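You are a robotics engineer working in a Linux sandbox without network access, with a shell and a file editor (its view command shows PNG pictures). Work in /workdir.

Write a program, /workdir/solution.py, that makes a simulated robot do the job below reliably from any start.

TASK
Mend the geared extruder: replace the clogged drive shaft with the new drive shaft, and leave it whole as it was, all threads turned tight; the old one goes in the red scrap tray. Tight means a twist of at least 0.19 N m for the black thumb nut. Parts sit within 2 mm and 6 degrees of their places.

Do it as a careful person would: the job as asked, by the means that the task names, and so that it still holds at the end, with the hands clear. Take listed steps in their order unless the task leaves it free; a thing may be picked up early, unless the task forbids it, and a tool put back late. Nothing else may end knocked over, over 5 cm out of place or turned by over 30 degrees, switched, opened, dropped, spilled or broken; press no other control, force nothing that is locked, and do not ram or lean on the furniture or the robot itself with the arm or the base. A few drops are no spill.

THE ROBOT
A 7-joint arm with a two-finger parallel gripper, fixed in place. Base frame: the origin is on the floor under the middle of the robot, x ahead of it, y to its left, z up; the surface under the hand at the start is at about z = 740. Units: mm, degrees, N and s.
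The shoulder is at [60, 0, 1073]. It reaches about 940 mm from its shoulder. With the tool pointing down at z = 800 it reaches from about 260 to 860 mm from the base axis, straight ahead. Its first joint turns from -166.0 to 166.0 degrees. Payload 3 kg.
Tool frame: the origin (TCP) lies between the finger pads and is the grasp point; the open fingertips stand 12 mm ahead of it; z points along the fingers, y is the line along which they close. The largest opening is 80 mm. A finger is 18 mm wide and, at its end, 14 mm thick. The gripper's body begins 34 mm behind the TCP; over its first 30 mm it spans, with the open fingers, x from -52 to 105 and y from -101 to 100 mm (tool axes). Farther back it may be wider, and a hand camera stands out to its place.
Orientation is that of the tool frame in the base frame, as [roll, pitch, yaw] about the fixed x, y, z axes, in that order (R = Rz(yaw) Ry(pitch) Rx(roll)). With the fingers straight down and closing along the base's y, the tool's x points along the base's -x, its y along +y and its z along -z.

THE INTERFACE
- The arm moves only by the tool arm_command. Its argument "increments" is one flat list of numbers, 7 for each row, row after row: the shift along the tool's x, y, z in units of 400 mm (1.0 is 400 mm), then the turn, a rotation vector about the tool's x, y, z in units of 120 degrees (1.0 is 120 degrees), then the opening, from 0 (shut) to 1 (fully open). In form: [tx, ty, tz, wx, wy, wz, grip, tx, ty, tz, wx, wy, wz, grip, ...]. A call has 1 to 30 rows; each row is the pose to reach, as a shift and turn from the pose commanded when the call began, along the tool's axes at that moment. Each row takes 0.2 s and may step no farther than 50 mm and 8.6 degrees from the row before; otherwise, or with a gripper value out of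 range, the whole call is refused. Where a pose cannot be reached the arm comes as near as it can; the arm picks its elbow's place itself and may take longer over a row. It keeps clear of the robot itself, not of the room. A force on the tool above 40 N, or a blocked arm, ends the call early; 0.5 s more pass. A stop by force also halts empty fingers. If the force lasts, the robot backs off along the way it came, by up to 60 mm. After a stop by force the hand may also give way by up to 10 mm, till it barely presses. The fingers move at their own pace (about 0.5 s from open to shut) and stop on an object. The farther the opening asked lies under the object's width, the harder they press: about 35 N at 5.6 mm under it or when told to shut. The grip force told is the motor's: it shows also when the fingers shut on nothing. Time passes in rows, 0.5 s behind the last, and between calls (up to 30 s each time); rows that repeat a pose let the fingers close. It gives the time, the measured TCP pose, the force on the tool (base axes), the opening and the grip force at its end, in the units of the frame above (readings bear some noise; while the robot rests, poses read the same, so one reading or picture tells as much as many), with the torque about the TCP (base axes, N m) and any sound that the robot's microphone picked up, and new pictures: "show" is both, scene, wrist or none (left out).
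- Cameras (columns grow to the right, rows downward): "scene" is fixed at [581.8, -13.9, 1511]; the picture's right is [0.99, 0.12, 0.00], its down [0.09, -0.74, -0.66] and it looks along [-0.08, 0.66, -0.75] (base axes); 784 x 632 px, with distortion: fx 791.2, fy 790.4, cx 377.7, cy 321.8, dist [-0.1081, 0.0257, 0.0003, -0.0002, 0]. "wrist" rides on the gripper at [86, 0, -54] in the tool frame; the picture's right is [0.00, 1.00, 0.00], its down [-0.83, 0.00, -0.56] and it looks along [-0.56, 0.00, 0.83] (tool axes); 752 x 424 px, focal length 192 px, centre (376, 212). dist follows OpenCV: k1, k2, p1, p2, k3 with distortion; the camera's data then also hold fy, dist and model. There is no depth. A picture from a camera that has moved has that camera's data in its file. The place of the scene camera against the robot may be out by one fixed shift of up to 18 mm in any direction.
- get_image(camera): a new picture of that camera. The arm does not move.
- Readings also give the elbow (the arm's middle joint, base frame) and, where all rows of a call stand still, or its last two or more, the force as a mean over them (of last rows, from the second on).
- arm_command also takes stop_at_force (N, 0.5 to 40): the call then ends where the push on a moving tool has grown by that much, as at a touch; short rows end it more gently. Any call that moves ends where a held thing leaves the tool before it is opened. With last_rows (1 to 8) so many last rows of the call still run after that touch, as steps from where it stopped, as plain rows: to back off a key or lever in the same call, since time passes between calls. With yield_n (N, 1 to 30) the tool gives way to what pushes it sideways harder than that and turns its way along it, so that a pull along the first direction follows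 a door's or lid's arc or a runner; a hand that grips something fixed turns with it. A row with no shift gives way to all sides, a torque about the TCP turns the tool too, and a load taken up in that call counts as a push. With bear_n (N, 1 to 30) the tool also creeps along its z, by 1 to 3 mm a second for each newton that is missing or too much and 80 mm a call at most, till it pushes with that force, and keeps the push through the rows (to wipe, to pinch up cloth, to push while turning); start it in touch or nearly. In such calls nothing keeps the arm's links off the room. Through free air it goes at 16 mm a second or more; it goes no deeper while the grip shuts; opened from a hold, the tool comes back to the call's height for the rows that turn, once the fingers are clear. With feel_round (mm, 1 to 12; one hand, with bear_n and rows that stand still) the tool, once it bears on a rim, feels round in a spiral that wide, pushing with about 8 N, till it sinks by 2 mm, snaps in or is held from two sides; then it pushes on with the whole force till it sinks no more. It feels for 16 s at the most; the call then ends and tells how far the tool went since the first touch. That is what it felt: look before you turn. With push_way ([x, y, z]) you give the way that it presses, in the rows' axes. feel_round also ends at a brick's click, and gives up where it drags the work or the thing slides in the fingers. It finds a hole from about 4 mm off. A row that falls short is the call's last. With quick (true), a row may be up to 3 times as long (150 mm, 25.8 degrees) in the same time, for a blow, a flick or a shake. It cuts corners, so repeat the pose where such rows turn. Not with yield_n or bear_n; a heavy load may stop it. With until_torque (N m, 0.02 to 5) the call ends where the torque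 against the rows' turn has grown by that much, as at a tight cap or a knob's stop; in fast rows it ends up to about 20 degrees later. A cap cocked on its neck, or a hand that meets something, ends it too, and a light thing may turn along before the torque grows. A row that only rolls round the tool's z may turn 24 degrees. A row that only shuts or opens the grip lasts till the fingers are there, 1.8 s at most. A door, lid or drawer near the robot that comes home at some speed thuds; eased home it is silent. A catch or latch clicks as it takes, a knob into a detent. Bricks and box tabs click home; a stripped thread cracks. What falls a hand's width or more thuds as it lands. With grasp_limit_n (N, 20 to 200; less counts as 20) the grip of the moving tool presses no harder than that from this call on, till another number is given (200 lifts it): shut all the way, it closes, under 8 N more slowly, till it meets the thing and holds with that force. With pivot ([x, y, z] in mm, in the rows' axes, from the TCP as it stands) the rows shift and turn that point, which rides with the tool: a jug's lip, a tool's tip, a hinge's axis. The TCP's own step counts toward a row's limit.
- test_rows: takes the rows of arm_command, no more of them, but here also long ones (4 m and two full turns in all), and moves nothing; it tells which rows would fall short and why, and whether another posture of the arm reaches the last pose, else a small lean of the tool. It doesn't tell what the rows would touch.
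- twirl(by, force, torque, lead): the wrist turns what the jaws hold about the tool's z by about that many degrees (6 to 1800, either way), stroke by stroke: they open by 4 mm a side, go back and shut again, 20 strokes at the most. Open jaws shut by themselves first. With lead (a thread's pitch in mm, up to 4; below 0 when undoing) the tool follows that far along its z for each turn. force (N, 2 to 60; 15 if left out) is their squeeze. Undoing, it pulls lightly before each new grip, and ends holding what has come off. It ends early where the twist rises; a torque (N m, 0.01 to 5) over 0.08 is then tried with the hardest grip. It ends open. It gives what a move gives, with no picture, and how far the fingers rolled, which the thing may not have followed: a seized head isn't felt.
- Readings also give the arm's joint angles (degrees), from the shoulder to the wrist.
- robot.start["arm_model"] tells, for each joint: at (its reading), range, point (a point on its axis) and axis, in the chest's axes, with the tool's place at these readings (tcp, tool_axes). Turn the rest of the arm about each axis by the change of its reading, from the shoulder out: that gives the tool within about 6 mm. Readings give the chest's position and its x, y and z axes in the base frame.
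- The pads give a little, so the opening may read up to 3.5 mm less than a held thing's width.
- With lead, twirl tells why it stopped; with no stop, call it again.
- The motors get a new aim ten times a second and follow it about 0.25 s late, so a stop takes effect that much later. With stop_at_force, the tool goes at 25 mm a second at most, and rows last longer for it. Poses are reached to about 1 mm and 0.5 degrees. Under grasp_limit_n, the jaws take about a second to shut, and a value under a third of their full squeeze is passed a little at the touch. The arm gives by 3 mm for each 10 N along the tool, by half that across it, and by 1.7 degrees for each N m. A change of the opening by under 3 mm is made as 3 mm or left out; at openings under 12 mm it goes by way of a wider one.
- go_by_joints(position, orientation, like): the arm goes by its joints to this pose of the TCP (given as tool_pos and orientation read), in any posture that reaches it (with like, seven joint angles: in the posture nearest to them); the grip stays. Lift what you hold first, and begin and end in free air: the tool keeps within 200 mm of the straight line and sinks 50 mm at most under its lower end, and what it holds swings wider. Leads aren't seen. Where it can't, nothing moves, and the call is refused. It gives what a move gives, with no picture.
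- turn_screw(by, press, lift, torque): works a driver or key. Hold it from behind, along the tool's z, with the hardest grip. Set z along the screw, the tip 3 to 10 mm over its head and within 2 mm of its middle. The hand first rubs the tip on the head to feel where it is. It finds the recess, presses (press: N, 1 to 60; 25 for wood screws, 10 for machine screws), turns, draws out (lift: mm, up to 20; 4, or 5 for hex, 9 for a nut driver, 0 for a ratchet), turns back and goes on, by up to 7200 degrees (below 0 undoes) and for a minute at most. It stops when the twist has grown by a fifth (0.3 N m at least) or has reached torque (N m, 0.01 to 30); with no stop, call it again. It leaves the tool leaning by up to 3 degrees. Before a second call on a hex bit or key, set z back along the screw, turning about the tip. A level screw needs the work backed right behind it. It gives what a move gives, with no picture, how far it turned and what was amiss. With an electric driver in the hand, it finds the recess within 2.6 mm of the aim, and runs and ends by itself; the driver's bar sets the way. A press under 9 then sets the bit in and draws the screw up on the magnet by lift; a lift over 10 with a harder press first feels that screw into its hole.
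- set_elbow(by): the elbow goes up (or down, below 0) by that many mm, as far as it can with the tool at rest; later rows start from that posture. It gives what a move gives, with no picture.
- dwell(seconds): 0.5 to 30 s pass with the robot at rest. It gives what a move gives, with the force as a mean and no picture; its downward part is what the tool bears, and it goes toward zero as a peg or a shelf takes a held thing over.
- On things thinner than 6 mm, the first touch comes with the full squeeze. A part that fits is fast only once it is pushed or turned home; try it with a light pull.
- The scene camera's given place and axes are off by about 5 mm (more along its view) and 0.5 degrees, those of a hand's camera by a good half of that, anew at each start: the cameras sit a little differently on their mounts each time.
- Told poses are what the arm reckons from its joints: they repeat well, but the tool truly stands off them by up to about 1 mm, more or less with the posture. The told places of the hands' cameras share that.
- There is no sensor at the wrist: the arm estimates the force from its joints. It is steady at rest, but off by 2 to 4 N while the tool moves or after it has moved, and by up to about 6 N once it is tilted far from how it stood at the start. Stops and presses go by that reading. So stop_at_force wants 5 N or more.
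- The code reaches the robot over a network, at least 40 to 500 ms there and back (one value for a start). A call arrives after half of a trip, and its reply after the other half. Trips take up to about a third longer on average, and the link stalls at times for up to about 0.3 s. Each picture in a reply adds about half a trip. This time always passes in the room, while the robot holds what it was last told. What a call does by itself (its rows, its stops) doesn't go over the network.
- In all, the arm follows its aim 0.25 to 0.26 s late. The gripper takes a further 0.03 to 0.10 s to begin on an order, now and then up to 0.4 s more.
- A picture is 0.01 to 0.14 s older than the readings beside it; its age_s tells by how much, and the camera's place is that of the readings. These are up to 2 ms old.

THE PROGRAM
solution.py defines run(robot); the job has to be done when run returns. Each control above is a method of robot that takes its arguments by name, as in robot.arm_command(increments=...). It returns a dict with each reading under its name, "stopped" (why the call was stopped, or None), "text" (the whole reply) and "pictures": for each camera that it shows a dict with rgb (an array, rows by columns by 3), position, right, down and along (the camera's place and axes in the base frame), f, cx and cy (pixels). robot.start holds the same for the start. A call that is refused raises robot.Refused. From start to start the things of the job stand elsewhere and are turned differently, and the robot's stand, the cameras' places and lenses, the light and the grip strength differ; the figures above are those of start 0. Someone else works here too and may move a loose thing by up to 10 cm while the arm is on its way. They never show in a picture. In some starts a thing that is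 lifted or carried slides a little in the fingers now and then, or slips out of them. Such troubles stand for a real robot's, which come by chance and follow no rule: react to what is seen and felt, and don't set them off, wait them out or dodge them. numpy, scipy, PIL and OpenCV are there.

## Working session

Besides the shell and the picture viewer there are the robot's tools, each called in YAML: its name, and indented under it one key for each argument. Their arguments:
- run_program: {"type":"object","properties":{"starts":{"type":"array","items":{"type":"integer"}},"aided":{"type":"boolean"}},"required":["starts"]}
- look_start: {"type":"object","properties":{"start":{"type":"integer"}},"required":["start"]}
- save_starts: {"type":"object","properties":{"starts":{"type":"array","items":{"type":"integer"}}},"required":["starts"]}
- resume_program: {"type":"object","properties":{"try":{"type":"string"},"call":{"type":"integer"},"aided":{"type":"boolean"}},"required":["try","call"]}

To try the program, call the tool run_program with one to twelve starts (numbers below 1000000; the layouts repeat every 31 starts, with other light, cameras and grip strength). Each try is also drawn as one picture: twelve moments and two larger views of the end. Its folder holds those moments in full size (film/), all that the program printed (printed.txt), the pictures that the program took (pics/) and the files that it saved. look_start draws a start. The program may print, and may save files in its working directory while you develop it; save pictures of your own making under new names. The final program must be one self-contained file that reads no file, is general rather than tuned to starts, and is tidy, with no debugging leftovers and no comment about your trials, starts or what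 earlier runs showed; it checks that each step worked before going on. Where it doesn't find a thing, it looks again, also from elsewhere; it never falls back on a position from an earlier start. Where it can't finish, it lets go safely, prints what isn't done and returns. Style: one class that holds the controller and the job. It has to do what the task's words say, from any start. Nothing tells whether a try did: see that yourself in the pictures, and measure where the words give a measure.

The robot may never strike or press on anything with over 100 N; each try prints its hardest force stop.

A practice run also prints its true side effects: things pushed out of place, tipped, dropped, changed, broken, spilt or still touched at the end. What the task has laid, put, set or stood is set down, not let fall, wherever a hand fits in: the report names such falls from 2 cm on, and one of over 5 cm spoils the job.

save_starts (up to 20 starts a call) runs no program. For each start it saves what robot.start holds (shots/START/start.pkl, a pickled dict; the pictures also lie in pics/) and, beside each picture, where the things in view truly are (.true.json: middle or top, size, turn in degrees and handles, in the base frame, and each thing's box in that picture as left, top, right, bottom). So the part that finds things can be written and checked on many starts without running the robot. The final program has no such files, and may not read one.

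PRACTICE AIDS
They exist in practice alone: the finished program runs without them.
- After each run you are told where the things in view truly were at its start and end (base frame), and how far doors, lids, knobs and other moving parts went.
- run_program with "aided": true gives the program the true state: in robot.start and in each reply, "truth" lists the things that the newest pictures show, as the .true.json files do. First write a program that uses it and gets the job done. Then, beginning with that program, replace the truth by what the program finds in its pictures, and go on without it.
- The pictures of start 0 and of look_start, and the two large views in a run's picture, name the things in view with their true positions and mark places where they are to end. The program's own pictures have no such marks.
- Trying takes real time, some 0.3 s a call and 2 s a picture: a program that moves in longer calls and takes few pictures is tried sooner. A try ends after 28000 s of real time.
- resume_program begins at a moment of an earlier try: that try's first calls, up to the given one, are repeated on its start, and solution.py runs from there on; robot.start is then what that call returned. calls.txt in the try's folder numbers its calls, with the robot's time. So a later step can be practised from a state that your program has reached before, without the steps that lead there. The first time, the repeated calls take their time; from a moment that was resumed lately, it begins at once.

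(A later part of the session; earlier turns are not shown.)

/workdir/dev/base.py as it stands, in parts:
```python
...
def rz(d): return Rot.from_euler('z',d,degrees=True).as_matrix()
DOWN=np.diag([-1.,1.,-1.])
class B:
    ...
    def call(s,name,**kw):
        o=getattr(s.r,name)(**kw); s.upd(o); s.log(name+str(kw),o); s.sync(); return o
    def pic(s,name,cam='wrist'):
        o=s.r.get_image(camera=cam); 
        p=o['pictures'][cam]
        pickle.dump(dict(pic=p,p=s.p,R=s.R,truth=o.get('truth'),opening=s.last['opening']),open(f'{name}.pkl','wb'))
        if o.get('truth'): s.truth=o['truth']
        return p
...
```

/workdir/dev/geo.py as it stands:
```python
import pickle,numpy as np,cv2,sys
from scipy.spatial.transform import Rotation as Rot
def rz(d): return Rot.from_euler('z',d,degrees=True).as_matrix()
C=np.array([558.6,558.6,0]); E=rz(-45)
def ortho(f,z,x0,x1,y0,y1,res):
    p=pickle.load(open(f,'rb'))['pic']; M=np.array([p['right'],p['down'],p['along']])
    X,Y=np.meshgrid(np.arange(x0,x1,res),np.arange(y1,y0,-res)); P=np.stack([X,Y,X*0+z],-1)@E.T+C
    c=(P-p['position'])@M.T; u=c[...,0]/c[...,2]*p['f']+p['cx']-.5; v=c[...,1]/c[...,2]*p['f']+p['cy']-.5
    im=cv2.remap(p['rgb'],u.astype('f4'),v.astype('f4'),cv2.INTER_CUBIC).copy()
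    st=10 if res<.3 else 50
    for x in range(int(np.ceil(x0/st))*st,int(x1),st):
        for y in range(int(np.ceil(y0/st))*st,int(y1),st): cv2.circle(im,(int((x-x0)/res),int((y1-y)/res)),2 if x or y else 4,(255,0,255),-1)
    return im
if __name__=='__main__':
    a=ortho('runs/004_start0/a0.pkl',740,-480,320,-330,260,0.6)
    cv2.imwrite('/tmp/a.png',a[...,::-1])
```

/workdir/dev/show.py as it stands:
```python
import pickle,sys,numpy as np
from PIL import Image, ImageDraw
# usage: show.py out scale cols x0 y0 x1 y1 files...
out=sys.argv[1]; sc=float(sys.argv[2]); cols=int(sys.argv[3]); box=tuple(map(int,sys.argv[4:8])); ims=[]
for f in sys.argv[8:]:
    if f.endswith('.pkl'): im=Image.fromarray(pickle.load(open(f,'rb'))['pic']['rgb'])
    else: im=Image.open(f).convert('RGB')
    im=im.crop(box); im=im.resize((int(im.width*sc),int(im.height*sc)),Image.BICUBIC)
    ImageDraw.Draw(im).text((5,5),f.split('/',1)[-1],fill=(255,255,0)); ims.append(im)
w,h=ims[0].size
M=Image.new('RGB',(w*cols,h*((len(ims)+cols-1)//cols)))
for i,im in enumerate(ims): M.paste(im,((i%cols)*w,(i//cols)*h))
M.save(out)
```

```bash
cd /workdir; cp solution.py dev/mast_exp.py; cat > solution.py <<'E'
import sys; sys.path.insert(0,'/workdir/dev')
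from base import *
def run(robot):
    b=B(robot); b.log=lambda tag,o: print(tag[:5],np.round(o['tool_pos']).astype(int),np.round(o['joint angles']).astype(int))
    for i,(p,az,t) in enumerate([((200,480,1250),175,55),((-50,600,1250),215,55),((300,200,1400),150,60)]):
        R=rz(az)@Rot.from_euler('y',-t,degrees=True).as_matrix()@DOWN
        try: b.call('go_by_joints',position=list(map(float,p)),orientation=[float(x) for x in Rot.from_matrix(R).as_euler('xyz',degrees=True)])
        except robot.Refused: print('refused'); continue
        b.pic(f'm{i}')
E
```

```text
(no output)
```

run_program:
  starts: [19]
  aided: true

```text
start 19: the program ran to its end; ended at 10 s after 6 calls; force stops 0; side effects: none; picture: runs/024_start19/film.png
truly, at the start (base frame, mm): idler bearing middle [0.0, 668.0, 775.0], turned 0.0 degrees; new drive shaft middle [-130.0, 589.0, 775.0], turned 9.0 degrees; green bearing cover middle [0.0, 690.0, 791.0], turned 0.0 degrees; small white gear middle [0.0, 731.0, 807.0], turned 90.0 degrees; big white gear middle [0.0, 690.0, 808.0], turned 0.0 degrees; black thumb nut middle [-62.0, 690.0, 803.0], turned 0.0 degrees; black thumb nut middle [62.0, 690.0, 803.0], turned 0.0 degrees; clogged drive shaft middle [0.0, 690.0, 790.0], turned 0.0 degrees; red scrap tray top [205.0, 705.0, 744.0], turned 0.0 degrees; brown pizza box right front ear middle [434.0, 504.0, 741.0], turned to -0.0 degrees (shut 90.0, open 0.0); brown pizza box inner wall middle [380.0, 610.0, 741.0], turned to 0.0 degrees (shut 90.0, open 0.0); brown pizza box wall top middle [407.0, 610.0, 741.0], turned to -0.0 degrees (shut 90.0, open 0.0); brown pizza box front wall middle [435.0, 610.0, 741.0], turned to -0.0 degrees (shut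 90.0, open 0.0); red scrap tray middle [205.0, 705.0, 754.0], turned 0.0 degrees
truly, at the end (base frame, mm): idler bearing middle [0.0, 668.0, 775.0], turned 0.0 degrees; new drive shaft middle [-130.0, 589.0, 775.0], turned 9.0 degrees; green bearing cover middle [0.0, 690.0, 791.0], turned 0.0 degrees; small white gear middle [0.0, 731.0, 807.0], turned 90.0 degrees; big white gear middle [0.0, 690.0, 808.0], turned 0.0 degrees; black thumb nut middle [-62.0, 690.0, 803.0], turned 0.0 degrees; black thumb nut middle [62.0, 690.0, 803.0], turned 0.0 degrees; clogged drive shaft middle [0.0, 690.0, 790.0], turned 0.0 degrees; red scrap tray top [205.0, 705.0, 744.0], turned 0.0 degrees
truly, parts that move: brown pizza box right front ear turns from 90 (shut) to 0 (open) degrees: -0 at the start, -0 to -0 on the way, -0 at the end; brown pizza box inner wall turns from 90 (shut) to 0 (open) degrees: 0 at the start, 0 to 0 on the way, 0 at the end; brown pizza box wall top turns from 90 (shut) to 0 (open) degrees: -0 at the start, -0 to -0 on the way, -0 at the end; brown pizza box front wall turns from 90 (shut) to 0 (open) degrees: -0 at the start, -0 to -0 on the way, -0 at the end
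go_by [ 201  480 1250] [  59    1   -5   99   48  108 -117]
go_by [ -50  600 1250] [  65   37   36   54   31  118 -106]
go_by [ 300  200 1400] [  14  -20   -4  102   52  136 -113]
```

```bash
cd /workdir; python3 dev/show.py /tmp/a.png 1 2 0 0 752 424 runs/024_start19/m?.pkl runs/023_start42/z1700.pkl
```

```text
(no output)
```

View /tmp/a.png

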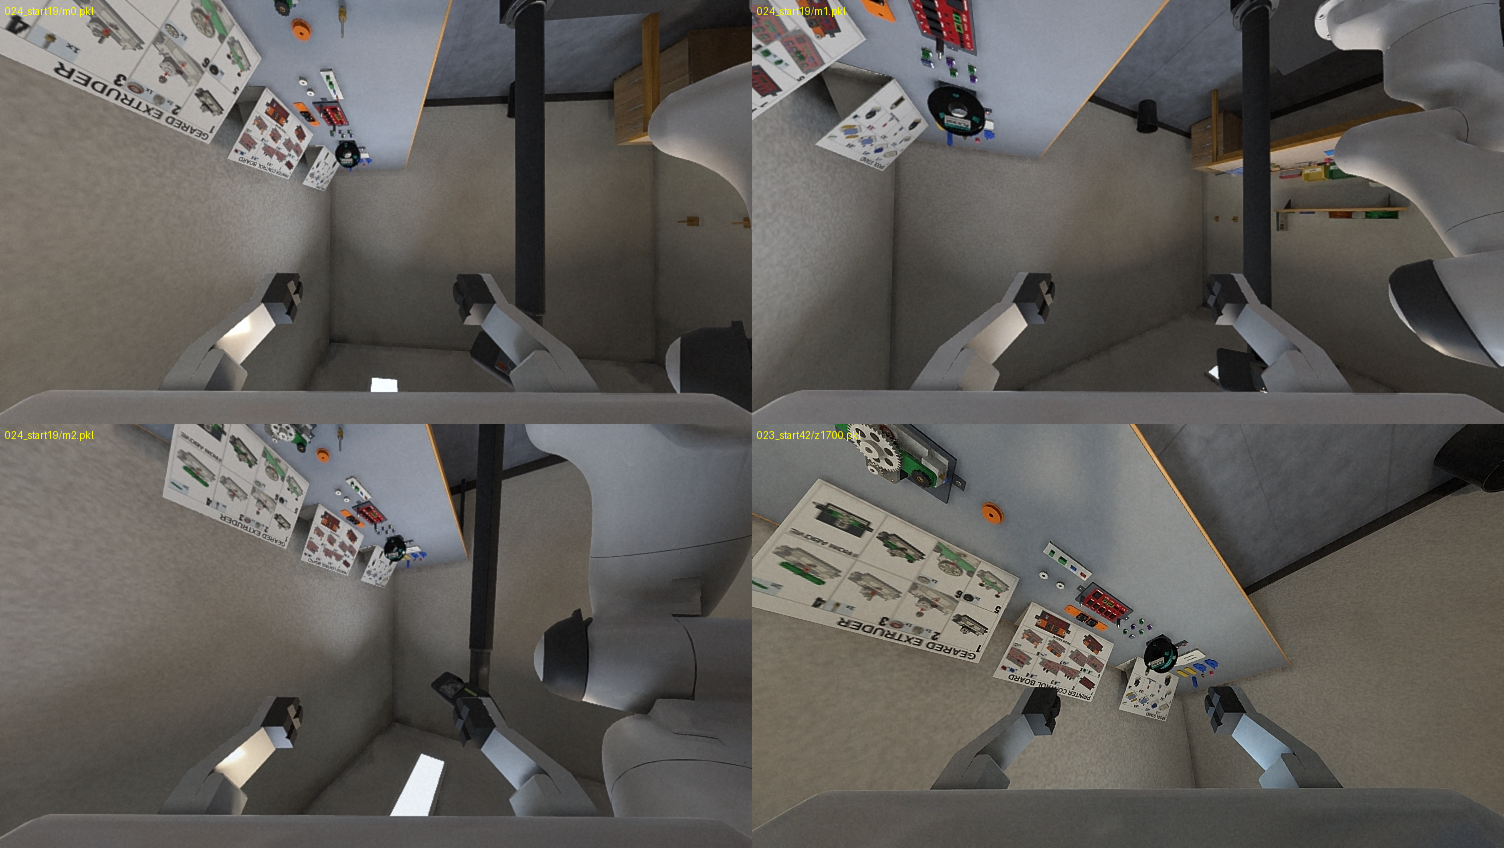

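```bash
cd /workdir; python3 - <<'E'
s=open('dev/mast_exp.py').read()
i=s.index("    b.go(p,rz(az)@DOWN)"); j=s.index("    R0=rz(90)")
s=s[:i]+'''    def gj(a,r,z,like):
        try:
            b.call('go_by_joints',position=[60+r*np.cos(np.radians(a)),r*np.sin(np.radians(a)),z],orientation=[float(x) for x in Rot.from_matrix(rz(a)@DOWN).as_euler('xyz',degrees=True)],like=[float(x) for x in like]); return True
        except robot.Refused: print('refused',a,r,z); return False
    for d in (20,35,50,65):
        a=az+d; q1=min(a,160)
        if gj(a,400,1100,[q1,-30,a-q1,140,0,65,0]) and gj(a,130,1300,[q1,-65,a-q1,125,0,115,0]) and gj(90,130,1300,[90,-65,0,125,0,115,0]) and gj(90,450,1100,[90,-20,0,135,0,65,0]): break
'''+s[j:]
open('solution.py','w').write(s)
E
```

```text
(no output)
```

run_program:
  starts: [11,42]
  aided: true

```text
start 11: the program ran to its end; ended at 18 s after 12 calls; force stops 0; side effects: none; picture: runs/025_start11/film.png
truly, at the start (base frame, mm): idler bearing middle [0.0, 668.0, 775.0], turned 0.0 degrees; new drive shaft middle [26.0, 523.0, 775.0], turned 92.0 degrees; green bearing cover middle [0.0, 690.0, 791.0], turned 0.0 degrees; small white gear middle [0.0, 731.0, 807.0], turned 90.0 degrees; big white gear middle [0.0, 690.0, 808.0], turned 0.0 degrees; black thumb nut middle [-62.0, 690.0, 803.0], turned 0.0 degrees; black thumb nut middle [62.0, 690.0, 803.0], turned 0.0 degrees; clogged drive shaft middle [0.0, 690.0, 790.0], turned 0.0 degrees; red scrap tray top [205.0, 705.0, 744.0], turned 0.0 degrees
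truly, at the end (base frame, mm): idler bearing middle [0.0, 668.0, 775.0], turned 0.0 degrees; new drive shaft middle [26.0, 523.0, 775.0], turned 92.0 degrees; green bearing cover middle [0.0, 690.0, 791.0], turned 0.0 degrees; small white gear middle [0.0, 731.0, 807.0], turned 90.0 degrees; big white gear middle [0.0, 690.0, 808.0], turned 0.0 degrees; black thumb nut middle [-62.0, 690.0, 803.0], turned 0.0 degrees; black thumb nut middle [62.0, 690.0, 803.0], turned 0.0 degrees; clogged drive shaft middle [0.0, 690.0, 790.0], turned 0.0 degrees; red scrap tray top [205.0, 705.0, 744.0], turned 0.0 degrees
start [-205  356 1087] [ 55 -43  60 134  38  74  96] [-105 -112 1332] -19 []
refused 146.6529768145537 400 1100
go_by [-320  126 1100] [153 -28   7 142   4  66  -3] [ 121  -42 1391] -99 []
refused 161.6529768145537 130 1300
go_by [-339   22 1100] [150 -30  24 142  13  67 -10] [ 124  -76 1384] -187 []
refused 176.6529768145537 130 1300
go_by [-332  -81 1100] [142 -38  43 140  27  72 -23] [ 142 -137 1358] -280 []
refused 191.6529768145537 130 1300
go [-231   66 1088] [134 -54  28 156  23  76 -23] [ 181 -180 1317] -123 ["uld meet the robot's body; short by 13.0 mm and 2.0 degrees)"]
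go [-389   -3  988] [122 -19  58 143  21  50  -3] [  34  -88 1386] -228 []
go [-435 -218  899] [149  23  55 128 -29  42  56] [-120   29 1344] -96 []
go [-239 -260  898] [155 -17  71 156  30  34  31] [  90  -99 1383] -383 []
go [-389   -2  899] [118   2  61 147  -3  32  14] [ -27    9 1388] -164 []

start 42: the program ran to its end; ended at 18 s after 12 calls; force stops 0; side effects: none; picture: runs/025_start42/film.png
truly, at the start (base frame, mm): idler bearing middle [0.0, 668.0, 775.0], turned 0.0 degrees; new drive shaft middle [26.0, 523.0, 775.0], turned 92.0 degrees; green bearing cover middle [0.0, 690.0, 791.0], turned 0.0 degrees; small white gear middle [0.0, 731.0, 807.0], turned 90.0 degrees; big white gear middle [0.0, 690.0, 808.0], turned 0.0 degrees; black thumb nut middle [-62.0, 690.0, 803.0], turned 0.0 degrees; black thumb nut middle [62.0, 690.0, 803.0], turned 0.0 degrees; clogged drive shaft middle [0.0, 690.0, 790.0], turned 0.0 degrees; red scrap tray top [205.0, 705.0, 744.0], turned 0.0 degrees
truly, at the end (base frame, mm): idler bearing middle [0.0, 668.0, 775.0], turned 0.0 degrees; new drive shaft middle [26.0, 523.0, 775.0], turned 92.0 degrees; green bearing cover middle [0.0, 690.0, 791.0], turned 0.0 degrees; small white gear middle [0.0, 731.0, 807.0], turned 90.0 degrees; big white gear middle [0.0, 690.0, 808.0], turned 0.0 degrees; black thumb nut middle [-62.0, 690.0, 803.0], turned 0.0 degrees; black thumb nut middle [62.0, 690.0, 803.0], turned 0.0 degrees; clogged drive shaft middle [0.0, 690.0, 790.0], turned 0.0 degrees; red scrap tray top [205.0, 705.0, 744.0], turned 0.0 degrees
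start [-262  315 1075] [ 55 -52  66 132  47  80  98] [-133 -146 1292] -74 []
refused 155.664946256075 400 1100
go_by [-335   65 1099] [142 -30  25 142  14  67 -12] [ 114  -86 1383] -160 []
refused 170.664946256075 130 1300
go_by [-338  -40 1100] [147 -33  34 141  19  68 -16] [ 133 -101 1375] -240 []
refused 185.664946256075 130 1300
go_by [-314 -141 1100] [148 -40  45 140  28  72 -24] [ 164 -132 1353] -322 []
refused 200.664946256075 130 1300
go [-203   44 1087] [137 -62  27 160  24  80 -25] [ 214 -194 1286] -126 ["uld meet the robot's body; short by 14.0 mm and 2.0 degrees)"]
go [-357  -33  986] [126 -28  59 147  31  53 -10] [  69 -132 1371] -255 []
go [-392 -250  897] [ 94 -25 115 132  35  42  13] [  -1 -173 1343] -403 []
go [-194 -281  896] [161 -25  74 157  42  38  27] [ 141 -111 1369] -420 []
go [-357  -32  897] [121  -7  66 152  13  31   4] [  -2  -43 1391] -219 []
```

```bash
cd /workdir; python3 - <<'E'
s=open('solution.py').read()
i=s.index("    for d in (20,35"); j=s.index("    R0=rz(90)")
s=s[:i]+'''    for d in (20,35,50,65):
        a=az+d; q1=min(a,160)
        if gj(a,400,1100,[q1,-30,a-q1,140,0,65,0]): break
    P=lambda a,r,z:[60+r*np.cos(np.radians(a)),r*np.sin(np.radians(a)),z]
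    a=180
    b.go(P(170,400,1100),rz(170)@DOWN)
    for r,z in((400,1100),(380,1250),(300,1350),(200,1380),(130,1380),(90,1380)):
        b.go(P(a,r,z),rz(a)@DOWN)
    for a in (160,140,120,100,80): b.go(P(a,90,1380),rz(a)@DOWN)
    for r,z in((200,1380),(300,1300),(400,1100)): b.go(P(a,r,z),rz(a)@DOWN)
    return
'''+s[j:]
open('solution.py','w').write(s)
E
```

```text
(no output)
```

run_program:
  starts: [42]
  aided: true

```text
start 42: the program ran to its end; ended at 29 s after 17 calls; force stops 0; side effects: none; picture: runs/026_start42/film.png
truly, at the start (base frame, mm): idler bearing middle [0.0, 668.0, 775.0], turned 0.0 degrees; new drive shaft middle [26.0, 523.0, 775.0], turned 92.0 degrees; green bearing cover middle [0.0, 690.0, 791.0], turned 0.0 degrees; small white gear middle [0.0, 731.0, 807.0], turned 90.0 degrees; big white gear middle [0.0, 690.0, 808.0], turned 0.0 degrees; black thumb nut middle [-62.0, 690.0, 803.0], turned 0.0 degrees; black thumb nut middle [62.0, 690.0, 803.0], turned 0.0 degrees; clogged drive shaft middle [0.0, 690.0, 790.0], turned 0.0 degrees; red scrap tray top [205.0, 705.0, 744.0], turned 0.0 degrees
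truly, at the end (base frame, mm): idler bearing middle [0.0, 668.0, 775.0], turned 0.0 degrees; new drive shaft middle [26.0, 523.0, 775.0], turned 92.0 degrees; green bearing cover middle [0.0, 690.0, 791.0], turned 0.0 degrees; small white gear middle [0.0, 731.0, 807.0], turned 90.0 degrees; big white gear middle [0.0, 690.0, 808.0], turned 0.0 degrees; black thumb nut middle [-62.0, 690.0, 803.0], turned 0.0 degrees; black thumb nut middle [62.0, 690.0, 803.0], turned 0.0 degrees; clogged drive shaft middle [0.0, 690.0, 790.0], turned 0.0 degrees; red scrap tray top [205.0, 705.0, 744.0], turned 0.0 degrees
start [-262  315 1075] [ 55 -52  66 132  47  80  98] [-133 -146 1292] -74 []
refused 155.664946256075 400 1100
go_by [-335   65 1099] [142 -30  25 142  14  67 -12] [ 114  -86 1383] -160 []
go [-334   69 1100] [142 -30  25 142  14  67 -12] [ 113  -86 1383] -157 []
go [-340    0 1101] [144 -32  32 141  18  68 -15] [ 124  -99 1377] -211 []
go [-320    0 1251] [140 -37  28 122  16  91 -17] [ 136 -116 1369] -209 []
go [-241    0 1350] [141 -43  20 112  14 109 -20] [ 167 -124 1356] -187 []
go [-140    0 1381] [139 -54  13 112  13 121 -27] [ 206 -152 1322] -141 []
go [ -70    0 1381] [141 -62   8 115   9 126 -30] [ 239 -161 1294] -101 []
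go [ -31    0 1381] [141 -66   6 115   7 130 -32] [ 254 -165 1278] -74 []
go [ -25   31 1381] [133 -65   4 116   5 129 -22] [ 227 -188 1281] -8 []
go [  -9   58 1381] [125 -64   2 116   3 129 -13] [ 199 -207 1284] 55 []
go [  14   78 1382] [116 -64   1 116   1 128  -3] [ 169 -223 1286] 119 []
go [  44   88 1381] [108 -64  -1 116  -1 128   6] [ 139 -236 1285] 179 []
go [  75   88 1381] [100 -64  -3 116  -3 129  16] [ 106 -245 1284] 232 []
go [  94  197 1381] [102 -52  -8 113  -7 118  14] [ 110 -190 1334] 263 []
go [ 112  296 1302] [102 -44 -12 122  -9 101  12] [ 111 -154 1356] 282 []
go [ 130  393 1102] [102 -29 -20 142 -10  67   9] [ 106  -79 1387] 292 []
```

```bash
cd /workdir
cp solution.py dev/unhook_exp.py; python3 dev/show.py /tmp/a.png 2.5 2 356 250 626 410 runs/017_start16/f{80,40,0}.pkl runs/017_start16/c4.pkl; python3 - <<'E'
import sys; sys.path.insert(0,'/workdir/dev')
import pickle,numpy as np,cv2
from geo import *
def orth(f,z,x0,x1,y0,y1,res,C,E):
    p=pickle.load(open(f,'rb'))['pic']; M=np.array([p['right'],p['down'],p['along']])
    X,Y=np.meshgrid(np.arange(x0,x1,res),np.arange(y1,y0,-res)); P=np.stack([X,Y,X*0+z],-1)@E.T+C
    c=(P-p['position'])@M.T; u=c[...,0]/c[...,2]*p['f']+p['cx']-.5; v=c[...,1]/c[...,2]*p['f']+p['cy']-.5
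    return cv2.remap(p['rgb'],u.astype('f4'),v.astype('f4'),cv2.INTER_CUBIC)
fr=pickle.load(open('runs/017_start16/frame.pkl','rb'))
ims=[orth(f'runs/017_start16/{n}.pkl',808,-90,90,-45,55,0.14,fr['C'],rz(fr['yaw'])) for n in('c0','c1')]
cv2.imwrite('/tmp/b.png',np.vstack(ims)[...,::-1])
E
```

```text
(no output)
```

View /tmp/a.png

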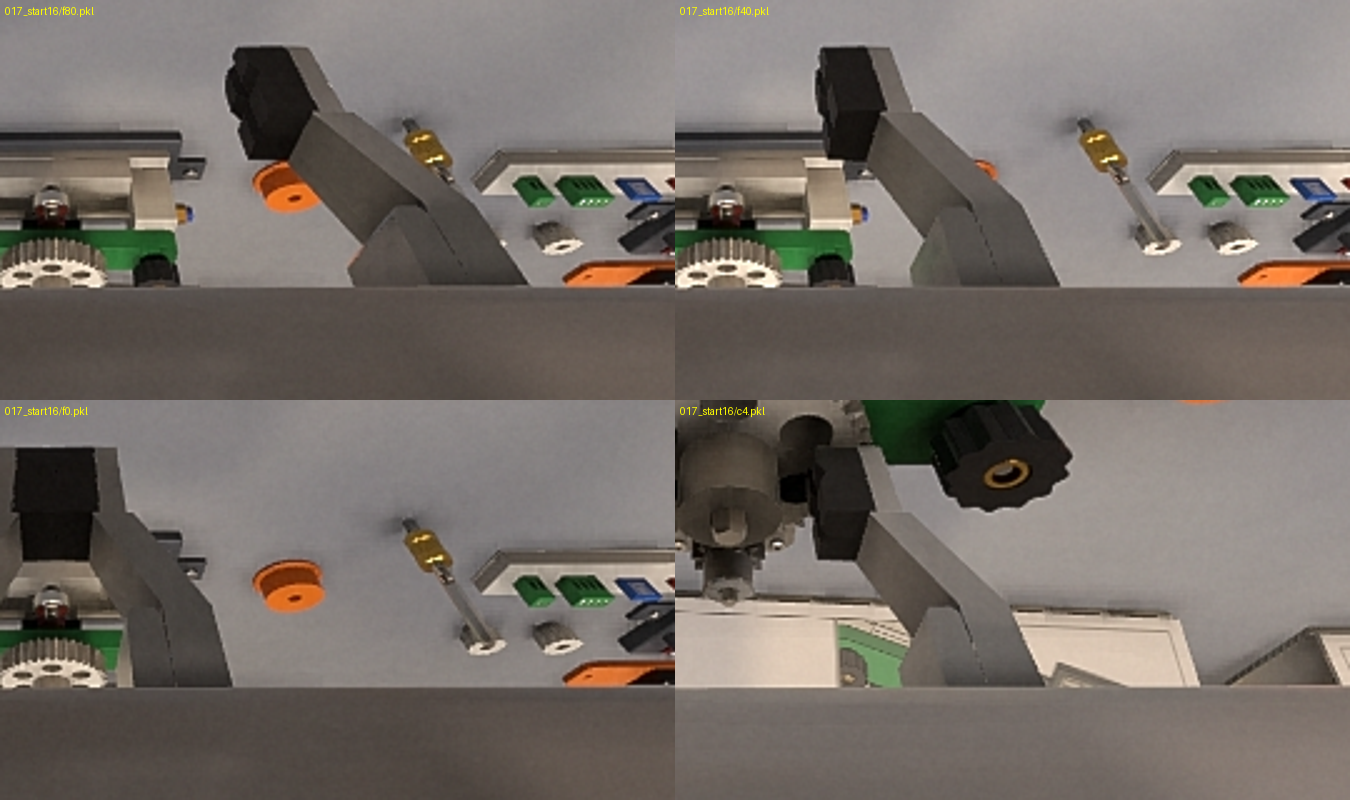

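View /tmp/b.png

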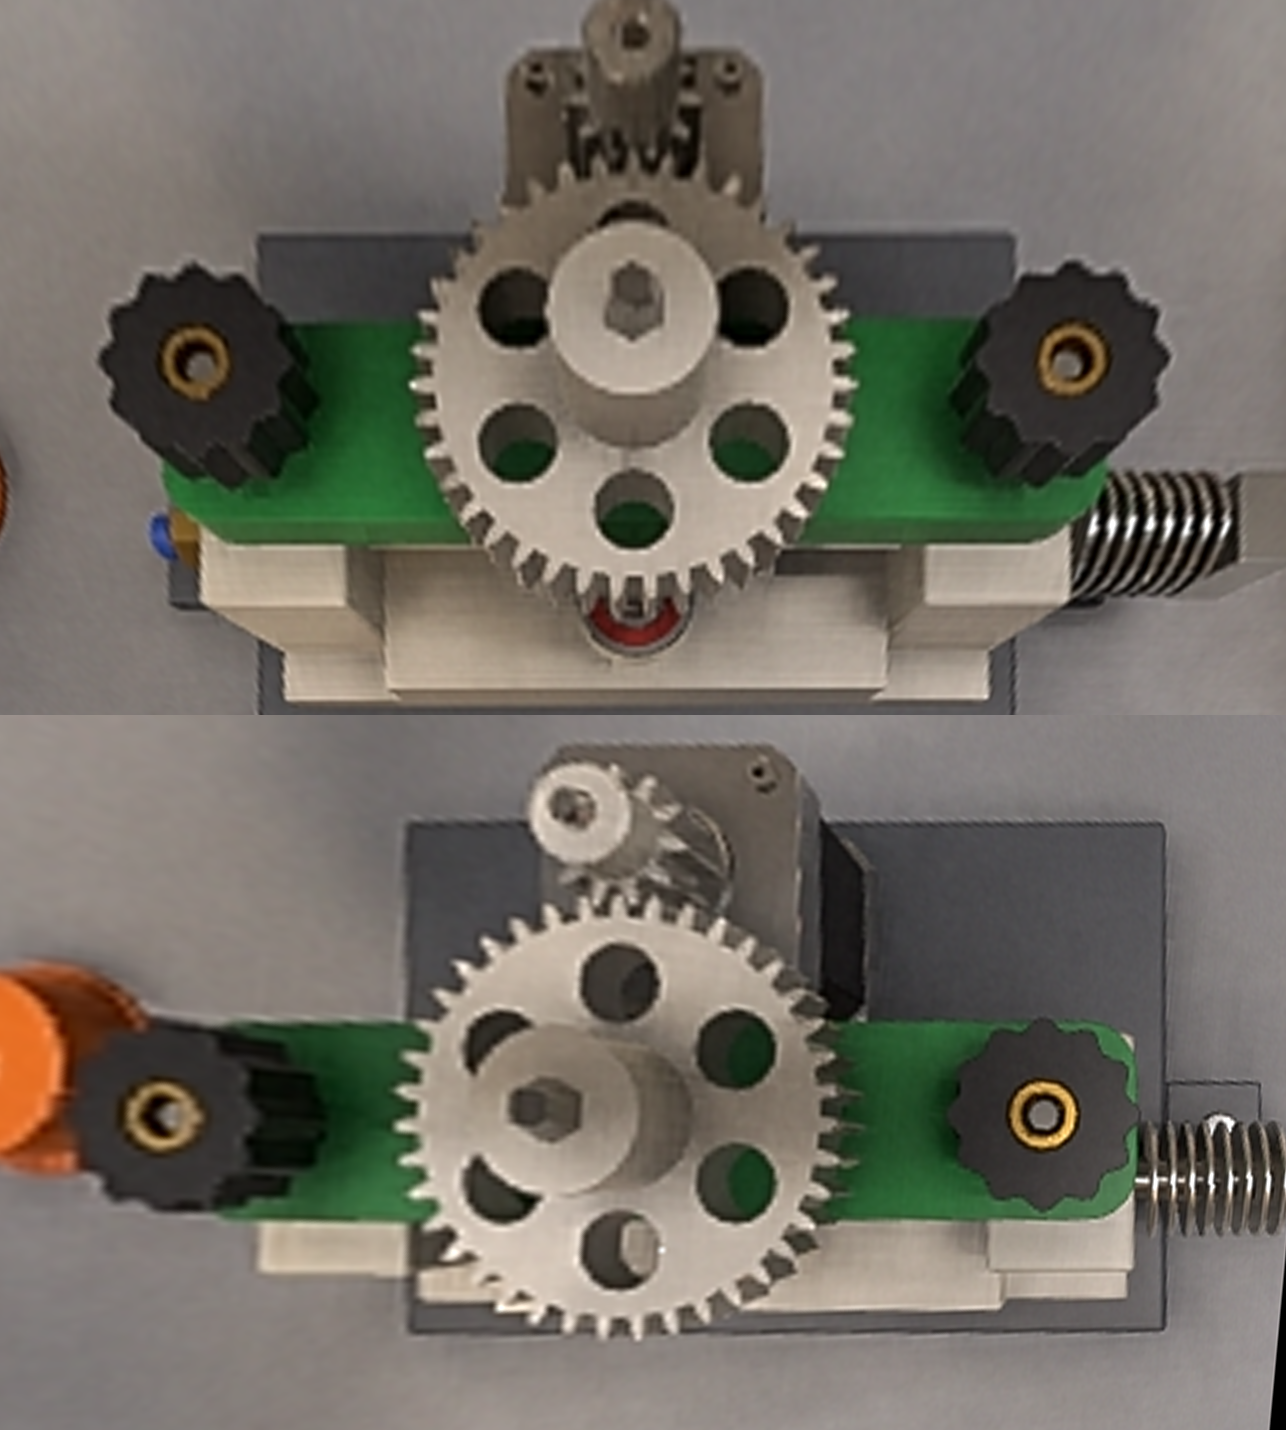

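```bash
cd /workdir; python3 - <<'E'
import pickle,numpy as np,cv2
from scipy.spatial.transform import Rotation as Rot
ims=[]
for s in (0,4,13,16,21,5,6,26):
    d=pickle.load(open(f'shots/{s}/start.pkl','rb')); p=d['pictures']['scene']
    R=Rot.from_euler('xyz',d['orientation'],degrees=True).as_matrix(); t=np.array(d['tool_pos'])
    M=np.array([p['right'],p['down'],p['along']])
    def pr(P):
        q=M@(R@P+t-p['position']); x,y=q[:2]/q[2]; r2=x*x+y*y; k=1+p['dist'][0]*r2+p['dist'][1]*r2*r2
        return np.array([x*k*p['f']+p['cx'],y*k*p['f']+p['cy']])
    im=(255*(p['rgb']/255.)**.6).astype('u1').copy()
    for z in (-34,-64):
        pts=[pr(np.array([x,y,z])) for x,y in((-52,-101),(105,-101),(105,101),(-52,101))]
        cv2.polylines(im,[np.int32(pts)],True,(255,0,255) if z==-34 else (0,255,255))
    c=pr(np.array([20,0,-60.])).astype(int); im=cv2.copyMakeBorder(im,400,400,400,400,0)
    ims.append(im[c[1]+200:c[1]+600,c[0]+200:c[0]+600])
cv2.imwrite('/tmp/a.png',np.vstack([np.hstack(ims[:4]),np.hstack(ims[4:])])[...,::-1])
E
```

```text
(no output)
```

View /tmp/a.png

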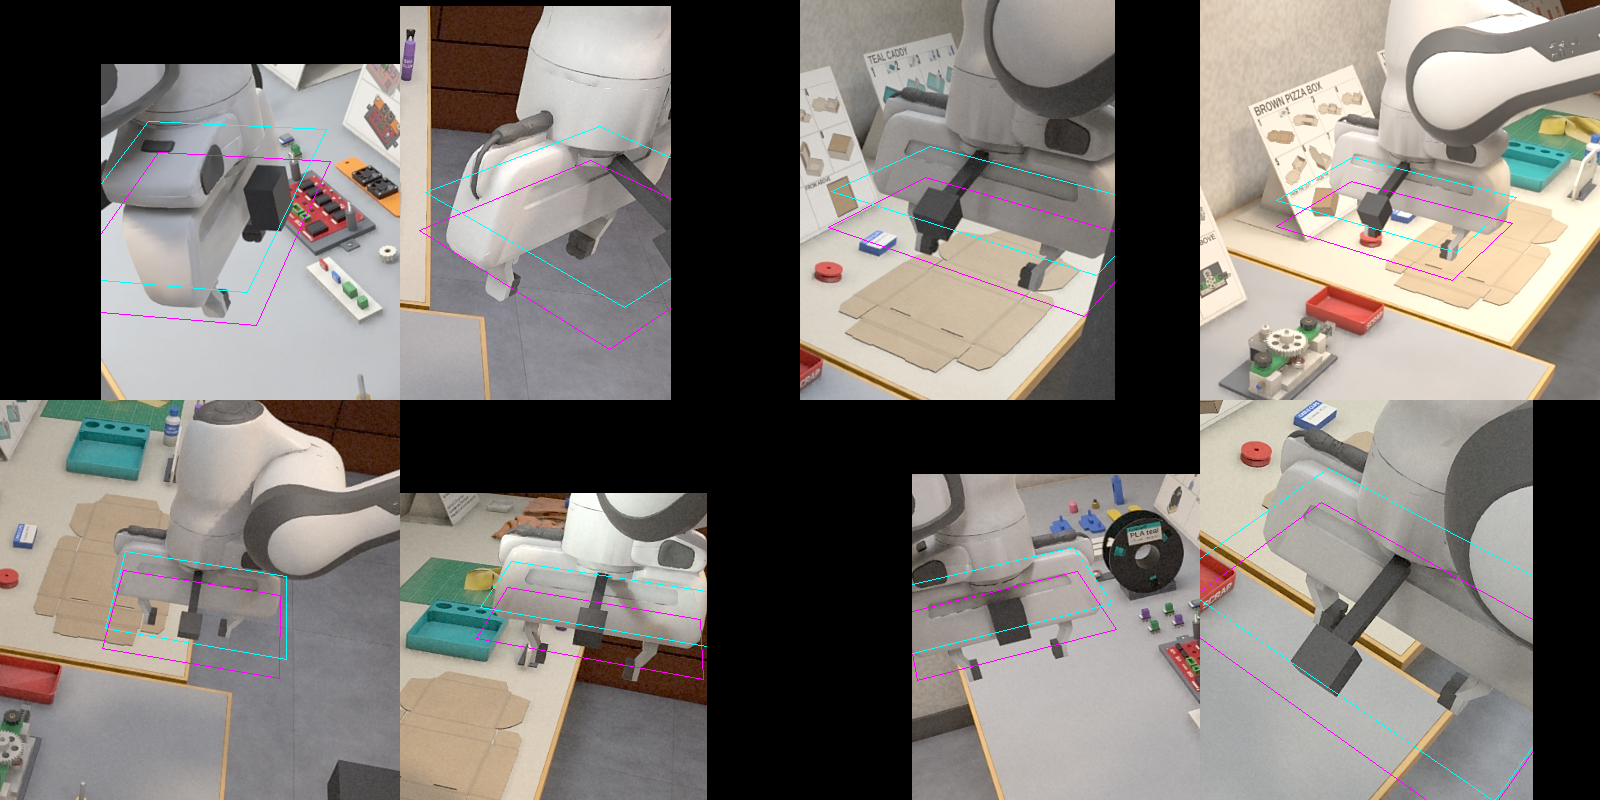

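```bash
mkdir -p /workdir/src; cd /workdir; cat > src/a_geometry.py <<'E'
"""Replace the clogged drive shaft of the geared extruder.

Lengths are in mm and angles in degrees. Poses are 4 x 4 matrices in the base frame. The
extruder's own frame lies on the table under the drive shaft, with x toward the hot end and
y toward the motor. Each loose part's frame lies in the middle of its underside.
"""
import re
from types import SimpleNamespace

import cv2
import numpy as np
from numpy.linalg import inv, norm
from scipy.optimize import least_squares
from scipy.spatial.transform import Rotation

LIGHT, YELLOW, GREEN, RED = range(4)
UP = np.array([0.0, 0.0, 1.0])


# ---------------------------------------------------------------- poses

def shift(x=0.0, y=0.0, z=0.0):
    pose = np.eye(4)
    pose[:3, 3] = x, y, z
    return pose


def turn(x=0.0, y=0.0, z=0.0):
    """The pose that turns by this rotation vector."""
    pose = np.eye(4)
    pose[:3, :3] = Rotation.from_rotvec([x, y, z], degrees=True).as_matrix()
    return pose


def apply(pose, points):
    return np.asarray(points, float) @ pose[:3, :3].T + pose[:3, 3]


def rotvec(pose):
    return Rotation.from_matrix(pose[:3, :3]).as_rotvec(degrees=True)


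def bearing(vector):
    return np.degrees(np.arctan2(vector[1], vector[0]))


def wrap(angle, period=360.0):
    return (angle + period / 2) % period - period / 2


def lean(pose):
    """How far the pose's z axis leans from straight up."""
    return np.degrees(np.arccos(np.clip(pose[2, 2], -1, 1)))


# ---------------------------------------------------------------- shapes

def circle(radius, x=0.0, y=0.0, corners=20, start=0.0):
    angles = np.radians(start + np.arange(corners) * 360 / corners)
    return np.c_[x + radius * np.cos(angles), y + radius * np.sin(angles)]


def box(x0, x1, y0, y1, radius=0.0):
    """A rectangle's outline, anticlockwise, with rounded corners."""
    middles = [(x1 - radius, y1 - radius), (x0 + radius, y1 - radius),
               (x0 + radius, y0 + radius), (x1 - radius, y0 + radius)]
    if not radius:
        return np.array(middles, float)
    return np.vstack([circle(radius, x, y, 12, 90 * i)[:4] for i, (x, y) in enumerate(middles)])


def cogs(count, root, tip, profile, start=0.0):
    """A toothed outline. The profile gives a tooth's corners as (part of a pitch, at the tip)."""
    corners = [(start + (i + at) * 360 / count, tip if out else root)
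               for i in range(count) for at, out in profile]
    return np.vstack([circle(radius, corners=1, start=angle) for angle, radius in corners])


def sides(outline, spacing):
    """Points along an outline at z = 0, with the way it runs and its outward normal there."""
    rows = []
    for a, b in zip(outline, np.roll(outline, -1, 0)):
        count = max(1, round(norm(b - a) / spacing))
        x, y = (b - a) / norm(b - a)
        rows += [[*(a + (b - a) * (i + 0.5) / count), 0, x, y, 0, y, -x, 0] for i in range(count)]
    return np.array(rows)


def shape(edges=(), solids=(), skin=(), spots=()):
    """What is known of a thing's form.

    edges: rows of point, tangent, the normals of the two faces that meet there, colour channel,
        contrast (+1: more of the colour inside, -1: less, 0: either) and whether it is a marking
    solids: convex bodies, each as rows of outward normal and offset
    skin: points on the surface
    spots: rows of a point and the colour channel that shows there
    """
    return SimpleNamespace(edges=np.reshape(edges, (-1, 15)), solids=list(solids),
                           skin=np.reshape(skin, (-1, 3)), spots=np.reshape(spots, (-1, 4)))


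def edge_rows(points, tangents, first, second, *labels):
    columns = [np.broadcast_to(v, points.shape) for v in (points, tangents, first, second)]
    return np.hstack(columns + [np.tile(labels, (len(points), 1))])


def marking(outline, z, channel, contrast, facing=1, spacing=5.0):
    """An outline on a flat face that looks up (facing 1) or down (-1)."""
    at, way, out = np.split(sides(outline, spacing), 3, axis=1)
    return shape(edge_rows(at + z * UP, way, facing * UP, out, channel, contrast, 1))


def prism(outline, z0, z1, channel=None, contrast=0, spacing=6.0):
    """A convex body. With a channel, its silhouette is looked for in pictures."""
    at, way, out = np.split(sides(outline, spacing), 3, axis=1)
    normals = sides(outline, np.inf)[:, 6:]
    corners = np.c_[outline, np.zeros(len(outline))]
    planes = np.vstack([np.c_[normals, np.sum(normals * corners, 1)], [*UP, z1], [*-UP, -z0]])
    count = max(1, round((z1 - z0) / min(spacing, 4)))
    rim, middle = np.vstack([at, corners]), corners.mean(0)
    skin = [rim + z * UP for z in np.linspace(z0, z1, count // 3 + 2)]
    skin += [middle + (at[::2] - middle) * part + z1 * UP for part in (0.2, 0.6)]
    edges = []
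    if channel is not None:
        edges = [edge_rows(at + z * UP, way, side * UP, out, channel, contrast, 0)
                 for z, side in ((z0, -1), (z1, 1))]
        edges += [edge_rows(corners + z * UP, UP, np.roll(normals, 1, 0), normals, channel, contrast, 0)
                  for z in z0 + (np.arange(count) + 0.5) * (z1 - z0) / count]
    return shape(np.vstack(edges) if edges else (), [planes], np.vstack(skin))


def spots(channel, *points):
    return shape(spots=[[*point, channel] for point in points])


def join(*shapes):
    return shape(np.vstack([s.edges for s in shapes]), [body for s in shapes for body in s.solids],
                 np.vstack([s.skin for s in shapes]), np.vstack([s.spots for s in shapes]))


def placed(thing, pose):
    """The shape as it stands at a pose."""
    rotation = pose[:3, :3]
    edges, colours = thing.edges.copy(), thing.spots.copy()
    edges[:, :12] = (edges[:, :12].reshape(-1, 3) @ rotation.T).reshape(-1, 12)
    edges[:, :3] += pose[:3, 3]
    colours[:, :3] = apply(pose, colours[:, :3])
    solids = [np.c_[body[:, :3] @ rotation.T, body[:, 3] + body[:, :3] @ rotation.T @ pose[:3, 3]]
              for body in thing.solids]
    return shape(edges, solids, apply(pose, thing.skin), colours)


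def hidden(points, eye, solids):
    """Which points a solid hides from the eye."""
    result = np.zeros(len(points), bool)
    for body in solids:
        rate = (points - eye) @ body[:, :3].T
        reach = (body[:, 3] - 0.3 - body[:, :3] @ eye) / np.where(np.abs(rate) < 1e-9, 1e-9, rate)
        enters = np.where(rate <= -1e-9, reach, 0).max(1)
        leaves = np.where(rate > -1e-9, reach, 1).min(1)
        result |= enters < leaves
    return result


def gap(points, solids):
    """About how far the nearest point lies outside the nearest solid."""
    if not len(points):
        return np.inf
    return min((points @ body[:, :3].T - body[:, 3]).max(1).min() for body in solids)

E
cat > dev/vlib.py <<'E'
import sys,pickle,json,glob,os
exec(open('/workdir/src/a_geometry.py').read())
def hand(opening):
    h=opening/2
    fingers=[prism(box(-9,9,*sorted((s*h,s*(h+w)))),z0,z1) for s in(-1,1) for w,z0,z1 in((15,-4,12),(25,-34,-4))]
    return join(*fingers,prism(box(-32,32,-101,101),-110,-34))
class V:
    mount=np.zeros(6)
    def view(s,pic,tool=None,opening=80):
        told=np.eye(4); told[:3,:3]=np.array([pic['right'],pic['down'],pic['along']]).T; told[:3,3]=pic['position']
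        rgb=cv2.GaussianBlur(pic['rgb'].astype(np.float32),(0,0),0.6)
        logs=np.log(rgb+8); flat=logs[::4,::4].reshape(-1,3)
        logs-=np.median(flat-flat.mean(1,keepdims=True),0)
        r,g,b=cv2.split(logs)
        colours=cv2.merge([logs.max(2),np.clip(np.minimum(r,g)-b-np.maximum(g-r,0),0.1,0.7),np.clip(g-np.maximum(r,b),0.05,0.5),np.clip(r-np.maximum(g,b),0.35,1.0)])
        return SimpleNamespace(told=told,tool=tool,rgb=rgb,colours=colours,slopes={},focus=np.array([pic['f'],pic.get('fy',pic['f'])]),centre=np.array([pic['cx'],pic['cy']])-0.5,dist=pic.get('dist'),
            cover=placed(hand(opening),tool).solids if tool is not None else [])
    def camera(s,view,mount=None):
        if view.tool is None: return view.told
        mount=s.mount if mount is None else mount
        return shift(*view.tool[:3,:3]@mount[:3])@view.told@turn(*mount[3:])
    def project(s,view,points,mount=None):
        c=s.camera(view,mount); local=(points-c[:3,3])@c[:3,:3]
        xy=local[...,:2]/np.maximum(local[...,2:],1)
        if view.dist is not None:
            r2=np.minimum((xy*xy).sum(-1,keepdims=True),1); xy=xy*(1+view.dist[0]*r2+view.dist[1]*r2*r2)
        return xy*view.focus+view.centre
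    def outline(s,thing,pose,view,behind=()):
        t=placed(thing,pose); e=t.edges; eye=s.camera(view)[:3,3]
        ray=eye-e[:,:3]; first=(ray*e[:,6:9]).sum(1)>0; second=(ray*e[:,9:12]).sum(1)>0
        e=e[np.where(e[:,14]>0,first,first!=second)]
        e=e[~hidden(e[:,:3],eye,[*t.solids,*view.cover,*behind])]
        at=s.project(view,e[:,:3]); along=s.project(view,e[:,:3]+0.1*e[:,3:6])-at
        out=s.project(view,e[:,:3]+0.1*(e[:,9:12]+e[:,6:9]*(1-e[:,14:])))-at
        n=along[:,::-1]*[1,-1]; n*=np.sign((n*out).sum(1,keepdims=True))/np.maximum(norm(n,axis=1,keepdims=True),1e-9)
        return e[:,:3],n,e[:,12].astype(int),e[:,13]
    def slope(s,view,blur):
        if blur not in view.slopes:
            sm=cv2.GaussianBlur(view.colours,(0,0),blur)
            g=np.stack([np.gradient(sm,axis=1),np.gradient(sm,axis=0)],-1)
            g/=np.sqrt((g*g).sum(-1,keepdims=True)+(0.04/(blur+0.5))**2)
            g[[0,-1]]=0; g[:,[0,-1]]=0
            view.slopes[blur]=g
        return view.slopes[blur]
    def agreement(s,view,at,normals,channels,contrast,blur):
        g=s.slope(view,blur); u,v=np.moveaxis(np.clip(np.rint(at),0,np.array(g.shape[1::-1])-1).astype(int),-1,0)
        c=-(g[v,u,channels]*normals).sum(-1)
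        return np.where(contrast==0,np.abs(c),np.maximum(c*contrast,0))**4
    def matches(s,thing,pose,view,reach,behind=()):
        P,n,ch,con=s.outline(thing,pose,view,behind)
        steps=np.arange(-reach-1,reach+1.01,0.5)
        at=s.project(view,P)[None]+steps[:,None,None]*n
        prof=cv2.remap(view.rgb,at.astype(np.float32),None,cv2.INTER_CUBIC,borderMode=cv2.BORDER_REPLICATE)
        rise=norm(prof[2:]-prof[:-2],axis=2); agree=s.agreement(view,at[1:-1],n,ch,con,0.7)
        peak=(rise[1:-1]>=rise[2:])&(rise[1:-1]>rise[:-2])
        worth=peak*agree[1:-1]*np.sqrt(rise[1:-1])*np.exp(-0.5*(steps[2:-2,None]/reach)**2)
        k=worth.argmax(0)+1; i=np.arange(len(P)); a,b,c=rise[k-1,i],rise[k,i],rise[k+1,i]
        off=steps[k+1]+0.25*(a-c)/np.minimum(a-2*b+c,-1e-6)
        good=(worth.max(0)>0)&(agree[k,i]>0.15)
        return apply(inv(pose),P[good]),n[good],(s.project(view,P)+off[:,None]*n)[good],agree[k,i][good],len(P)
    def fit(s,thing,pose,views,slack,reaches=(4,2.5,1.5),mount_slack=(0,)*6,axes=None):
        axes=shift(*pose[:3,3]) if axes is None else axes
        slack=np.array([*slack,*mount_slack],float); free=slack>0; base=s.mount.copy(); start=pose
        def unpack(x):
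            v=np.zeros(12); v[free]=x*slack[free]
            return axes@shift(*v[:3])@turn(*v[3:6])@inv(axes)@start,base+v[6:]
        x=np.zeros(free.sum())
        for reach in reaches:
            found=[(v,*s.matches(thing,pose,v,reach)) for v in views]
            def misses(x):
                T,m=unpack(x)
                return np.concatenate([w*((s.project(v,apply(T,P),m)-q)*n).sum(1) for v,P,n,q,w,_ in found]+[0.3*x])
            x=least_squares(misses,x,loss='cauchy',f_scale=reach/4,max_nfev=15).x
            pose,s.mount=unpack(x)
        r=misses(x)[:-len(x)]; w=np.concatenate([f[4] for f in found])
        s.rms=np.median(np.abs(r/w)); s.score=(w*np.exp(-0.5*(r/w/0.7)**2)).sum()/sum(f[5] for f in found)
        return pose
def load(s,f):
    d=pickle.load(open(f,'rb')); T=np.eye(4); T[:3,:3]=d['R']; T[:3,3]=d['p']
    v=s.view(d['pic'],T,d['opening']); v.truth=d['truth']; v.raw=d['pic']['rgb']; return v
def draw(s,items,view,scale=4,pad=15):
    pts=[(s.project(view,s.outline(t,T,view)[0])) for t,T in items]; A=np.vstack(pts)
    lo=np.maximum(A.min(0).astype(int)-pad,0); hi=np.minimum(A.max(0).astype(int)+pad,view.rgb.shape[1::-1])
    im=cv2.resize((255*(view.rgb[lo[1]:hi[1],lo[0]:hi[0]].clip(0,255)/255)**.75).astype('u1'),None,fx=scale,fy=scale,interpolation=cv2.INTER_CUBIC)
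    for p in (A-lo+.5)*scale-.5: cv2.circle(im,tuple(np.rint(p).astype(int)),1,(255,0,255),-1)
    return im
def sheet(ims,out='/tmp/a.png',W=1600):
    rows=[];row=[];w=0
    for im in ims:
        im=im[:,:W]
        if w+im.shape[1]>W and row: rows.append(row);row=[];w=0
        row.append(im);w+=im.shape[1]
    rows.append(row); R=[]
    for row in rows:
        h=max(i.shape[0] for i in row); r=np.hstack([cv2.copyMakeBorder(i,0,h-i.shape[0],0,0,0) for i in row]); R.append(cv2.copyMakeBorder(r,0,0,0,W-r.shape[1],0))
    cv2.imwrite(out,np.vstack(R)[...,::-1])
E
cat > dev/m1.py <<'E'
from vlib import *
G=dict(hr=5.6,hR=18.9,disc=11.7,hub=11,hubz=25,sx=61.5,ro=4.9,ri=3.2,nz=15,cw=16,cl=76,cr=10,px=86,py0=-42,py1=75,pz=6)
def model(g):
    gear=join(prism(circle(29),0,g['disc']),prism(circle(g['hub']),g['disc'],g['hubz']),marking(circle(g['hub']),g['hubz'],LIGHT,0),*[marking(circle(g['hr'],*c,corners=14),g['disc'],LIGHT,-1) for c in circle(g['hR'],corners=6,start=30)])
    nut=join(prism(circle(13),0,g['nz']),marking(circle(g['ro'],corners=16),g['nz'],YELLOW,1),marking(circle(g['ri'],corners=12),g['nz'],YELLOW,-1))
    cover=prism(box(-g['cl'],g['cl'],-g['cw'],g['cw'],g['cr']),0,10,GREEN,1)
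    plate=prism(box(-g['px'],g['px'],g['py0'],g['py1']),0,g['pz'],LIGHT,-1,spacing=10)
    frame=join(prism(box(-76,76,-34,16),6,25),prism(box(50,76,-25,16),6,46),prism(box(-76,-50,-25,16),6,46),prism(box(-21,21,19,61),6,55))
    return join(placed(gear,shift(z=56)),*[placed(nut,shift(x=k*g['sx'],z=56)) for k in(-1,1)],placed(cover,shift(z=46)),plate,frame)
if __name__=='__main__':
  ims=[]
  for st in (0,1,13,16,23):
    s=V(); s.mount=np.zeros(6); d=f'/workdir/runs/017_start{st}'; fr=pickle.load(open(d+'/frame.pkl','rb'))
    vs=[load(s,f'{d}/{n}.pkl') for n in('o1','c0','c1','c2','c3')]
    T=shift(fr['C'][0],fr['C'][1],740)@turn(z=fr['yaw']); M=model(G)
    T=s.fit(M,T,vs[:1],(5,5,3,0,0,3),(5,3))
    T=s.fit(M,T,vs,(5,5,0,0,0,3),(8,5,3,2,1.5),(3,3,3,.5,.5,.5))
    print(st,T[:3,3].round(2),bearing(T[:2,0]).round(2),s.mount.round(2),s.rms.round(2),s.score.round(2))
    if st in(1,16): ims+=[draw(s,[(M,T)],v,2.6) for v in vs[1:3]]
  sheet(ims)
E
cd dev; time python3 m1.py
```

```text
0 [559.01 558.38 743.85] -45.53 [-0.92  1.84 -0.88  0.17 -0.28  0.53] 0.31 0.47
1 [ 487.93 -630.24  741.14] -134.68 [-2.53 -3.52 -0.66 -0.    0.15 -0.41] 0.38 0.47
13 [ 50.26 639.2  742.99] -0.18 [-3.18 -2.86 -1.24  0.15  0.01  0.21] 0.36 0.47
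16 [ 99.66 689.72 738.68] -0.48 [ 3.4  -1.14 -1.95  0.57 -0.02  0.54] 0.38 0.47
23 [559.71 558.92 741.22] -44.89 [-2.54 -1.46 -1.23  0.22  0.08 -0.34] 0.38 0.45
real	0m3.736s
user	0m3.605s
sys	0m0.339s
```

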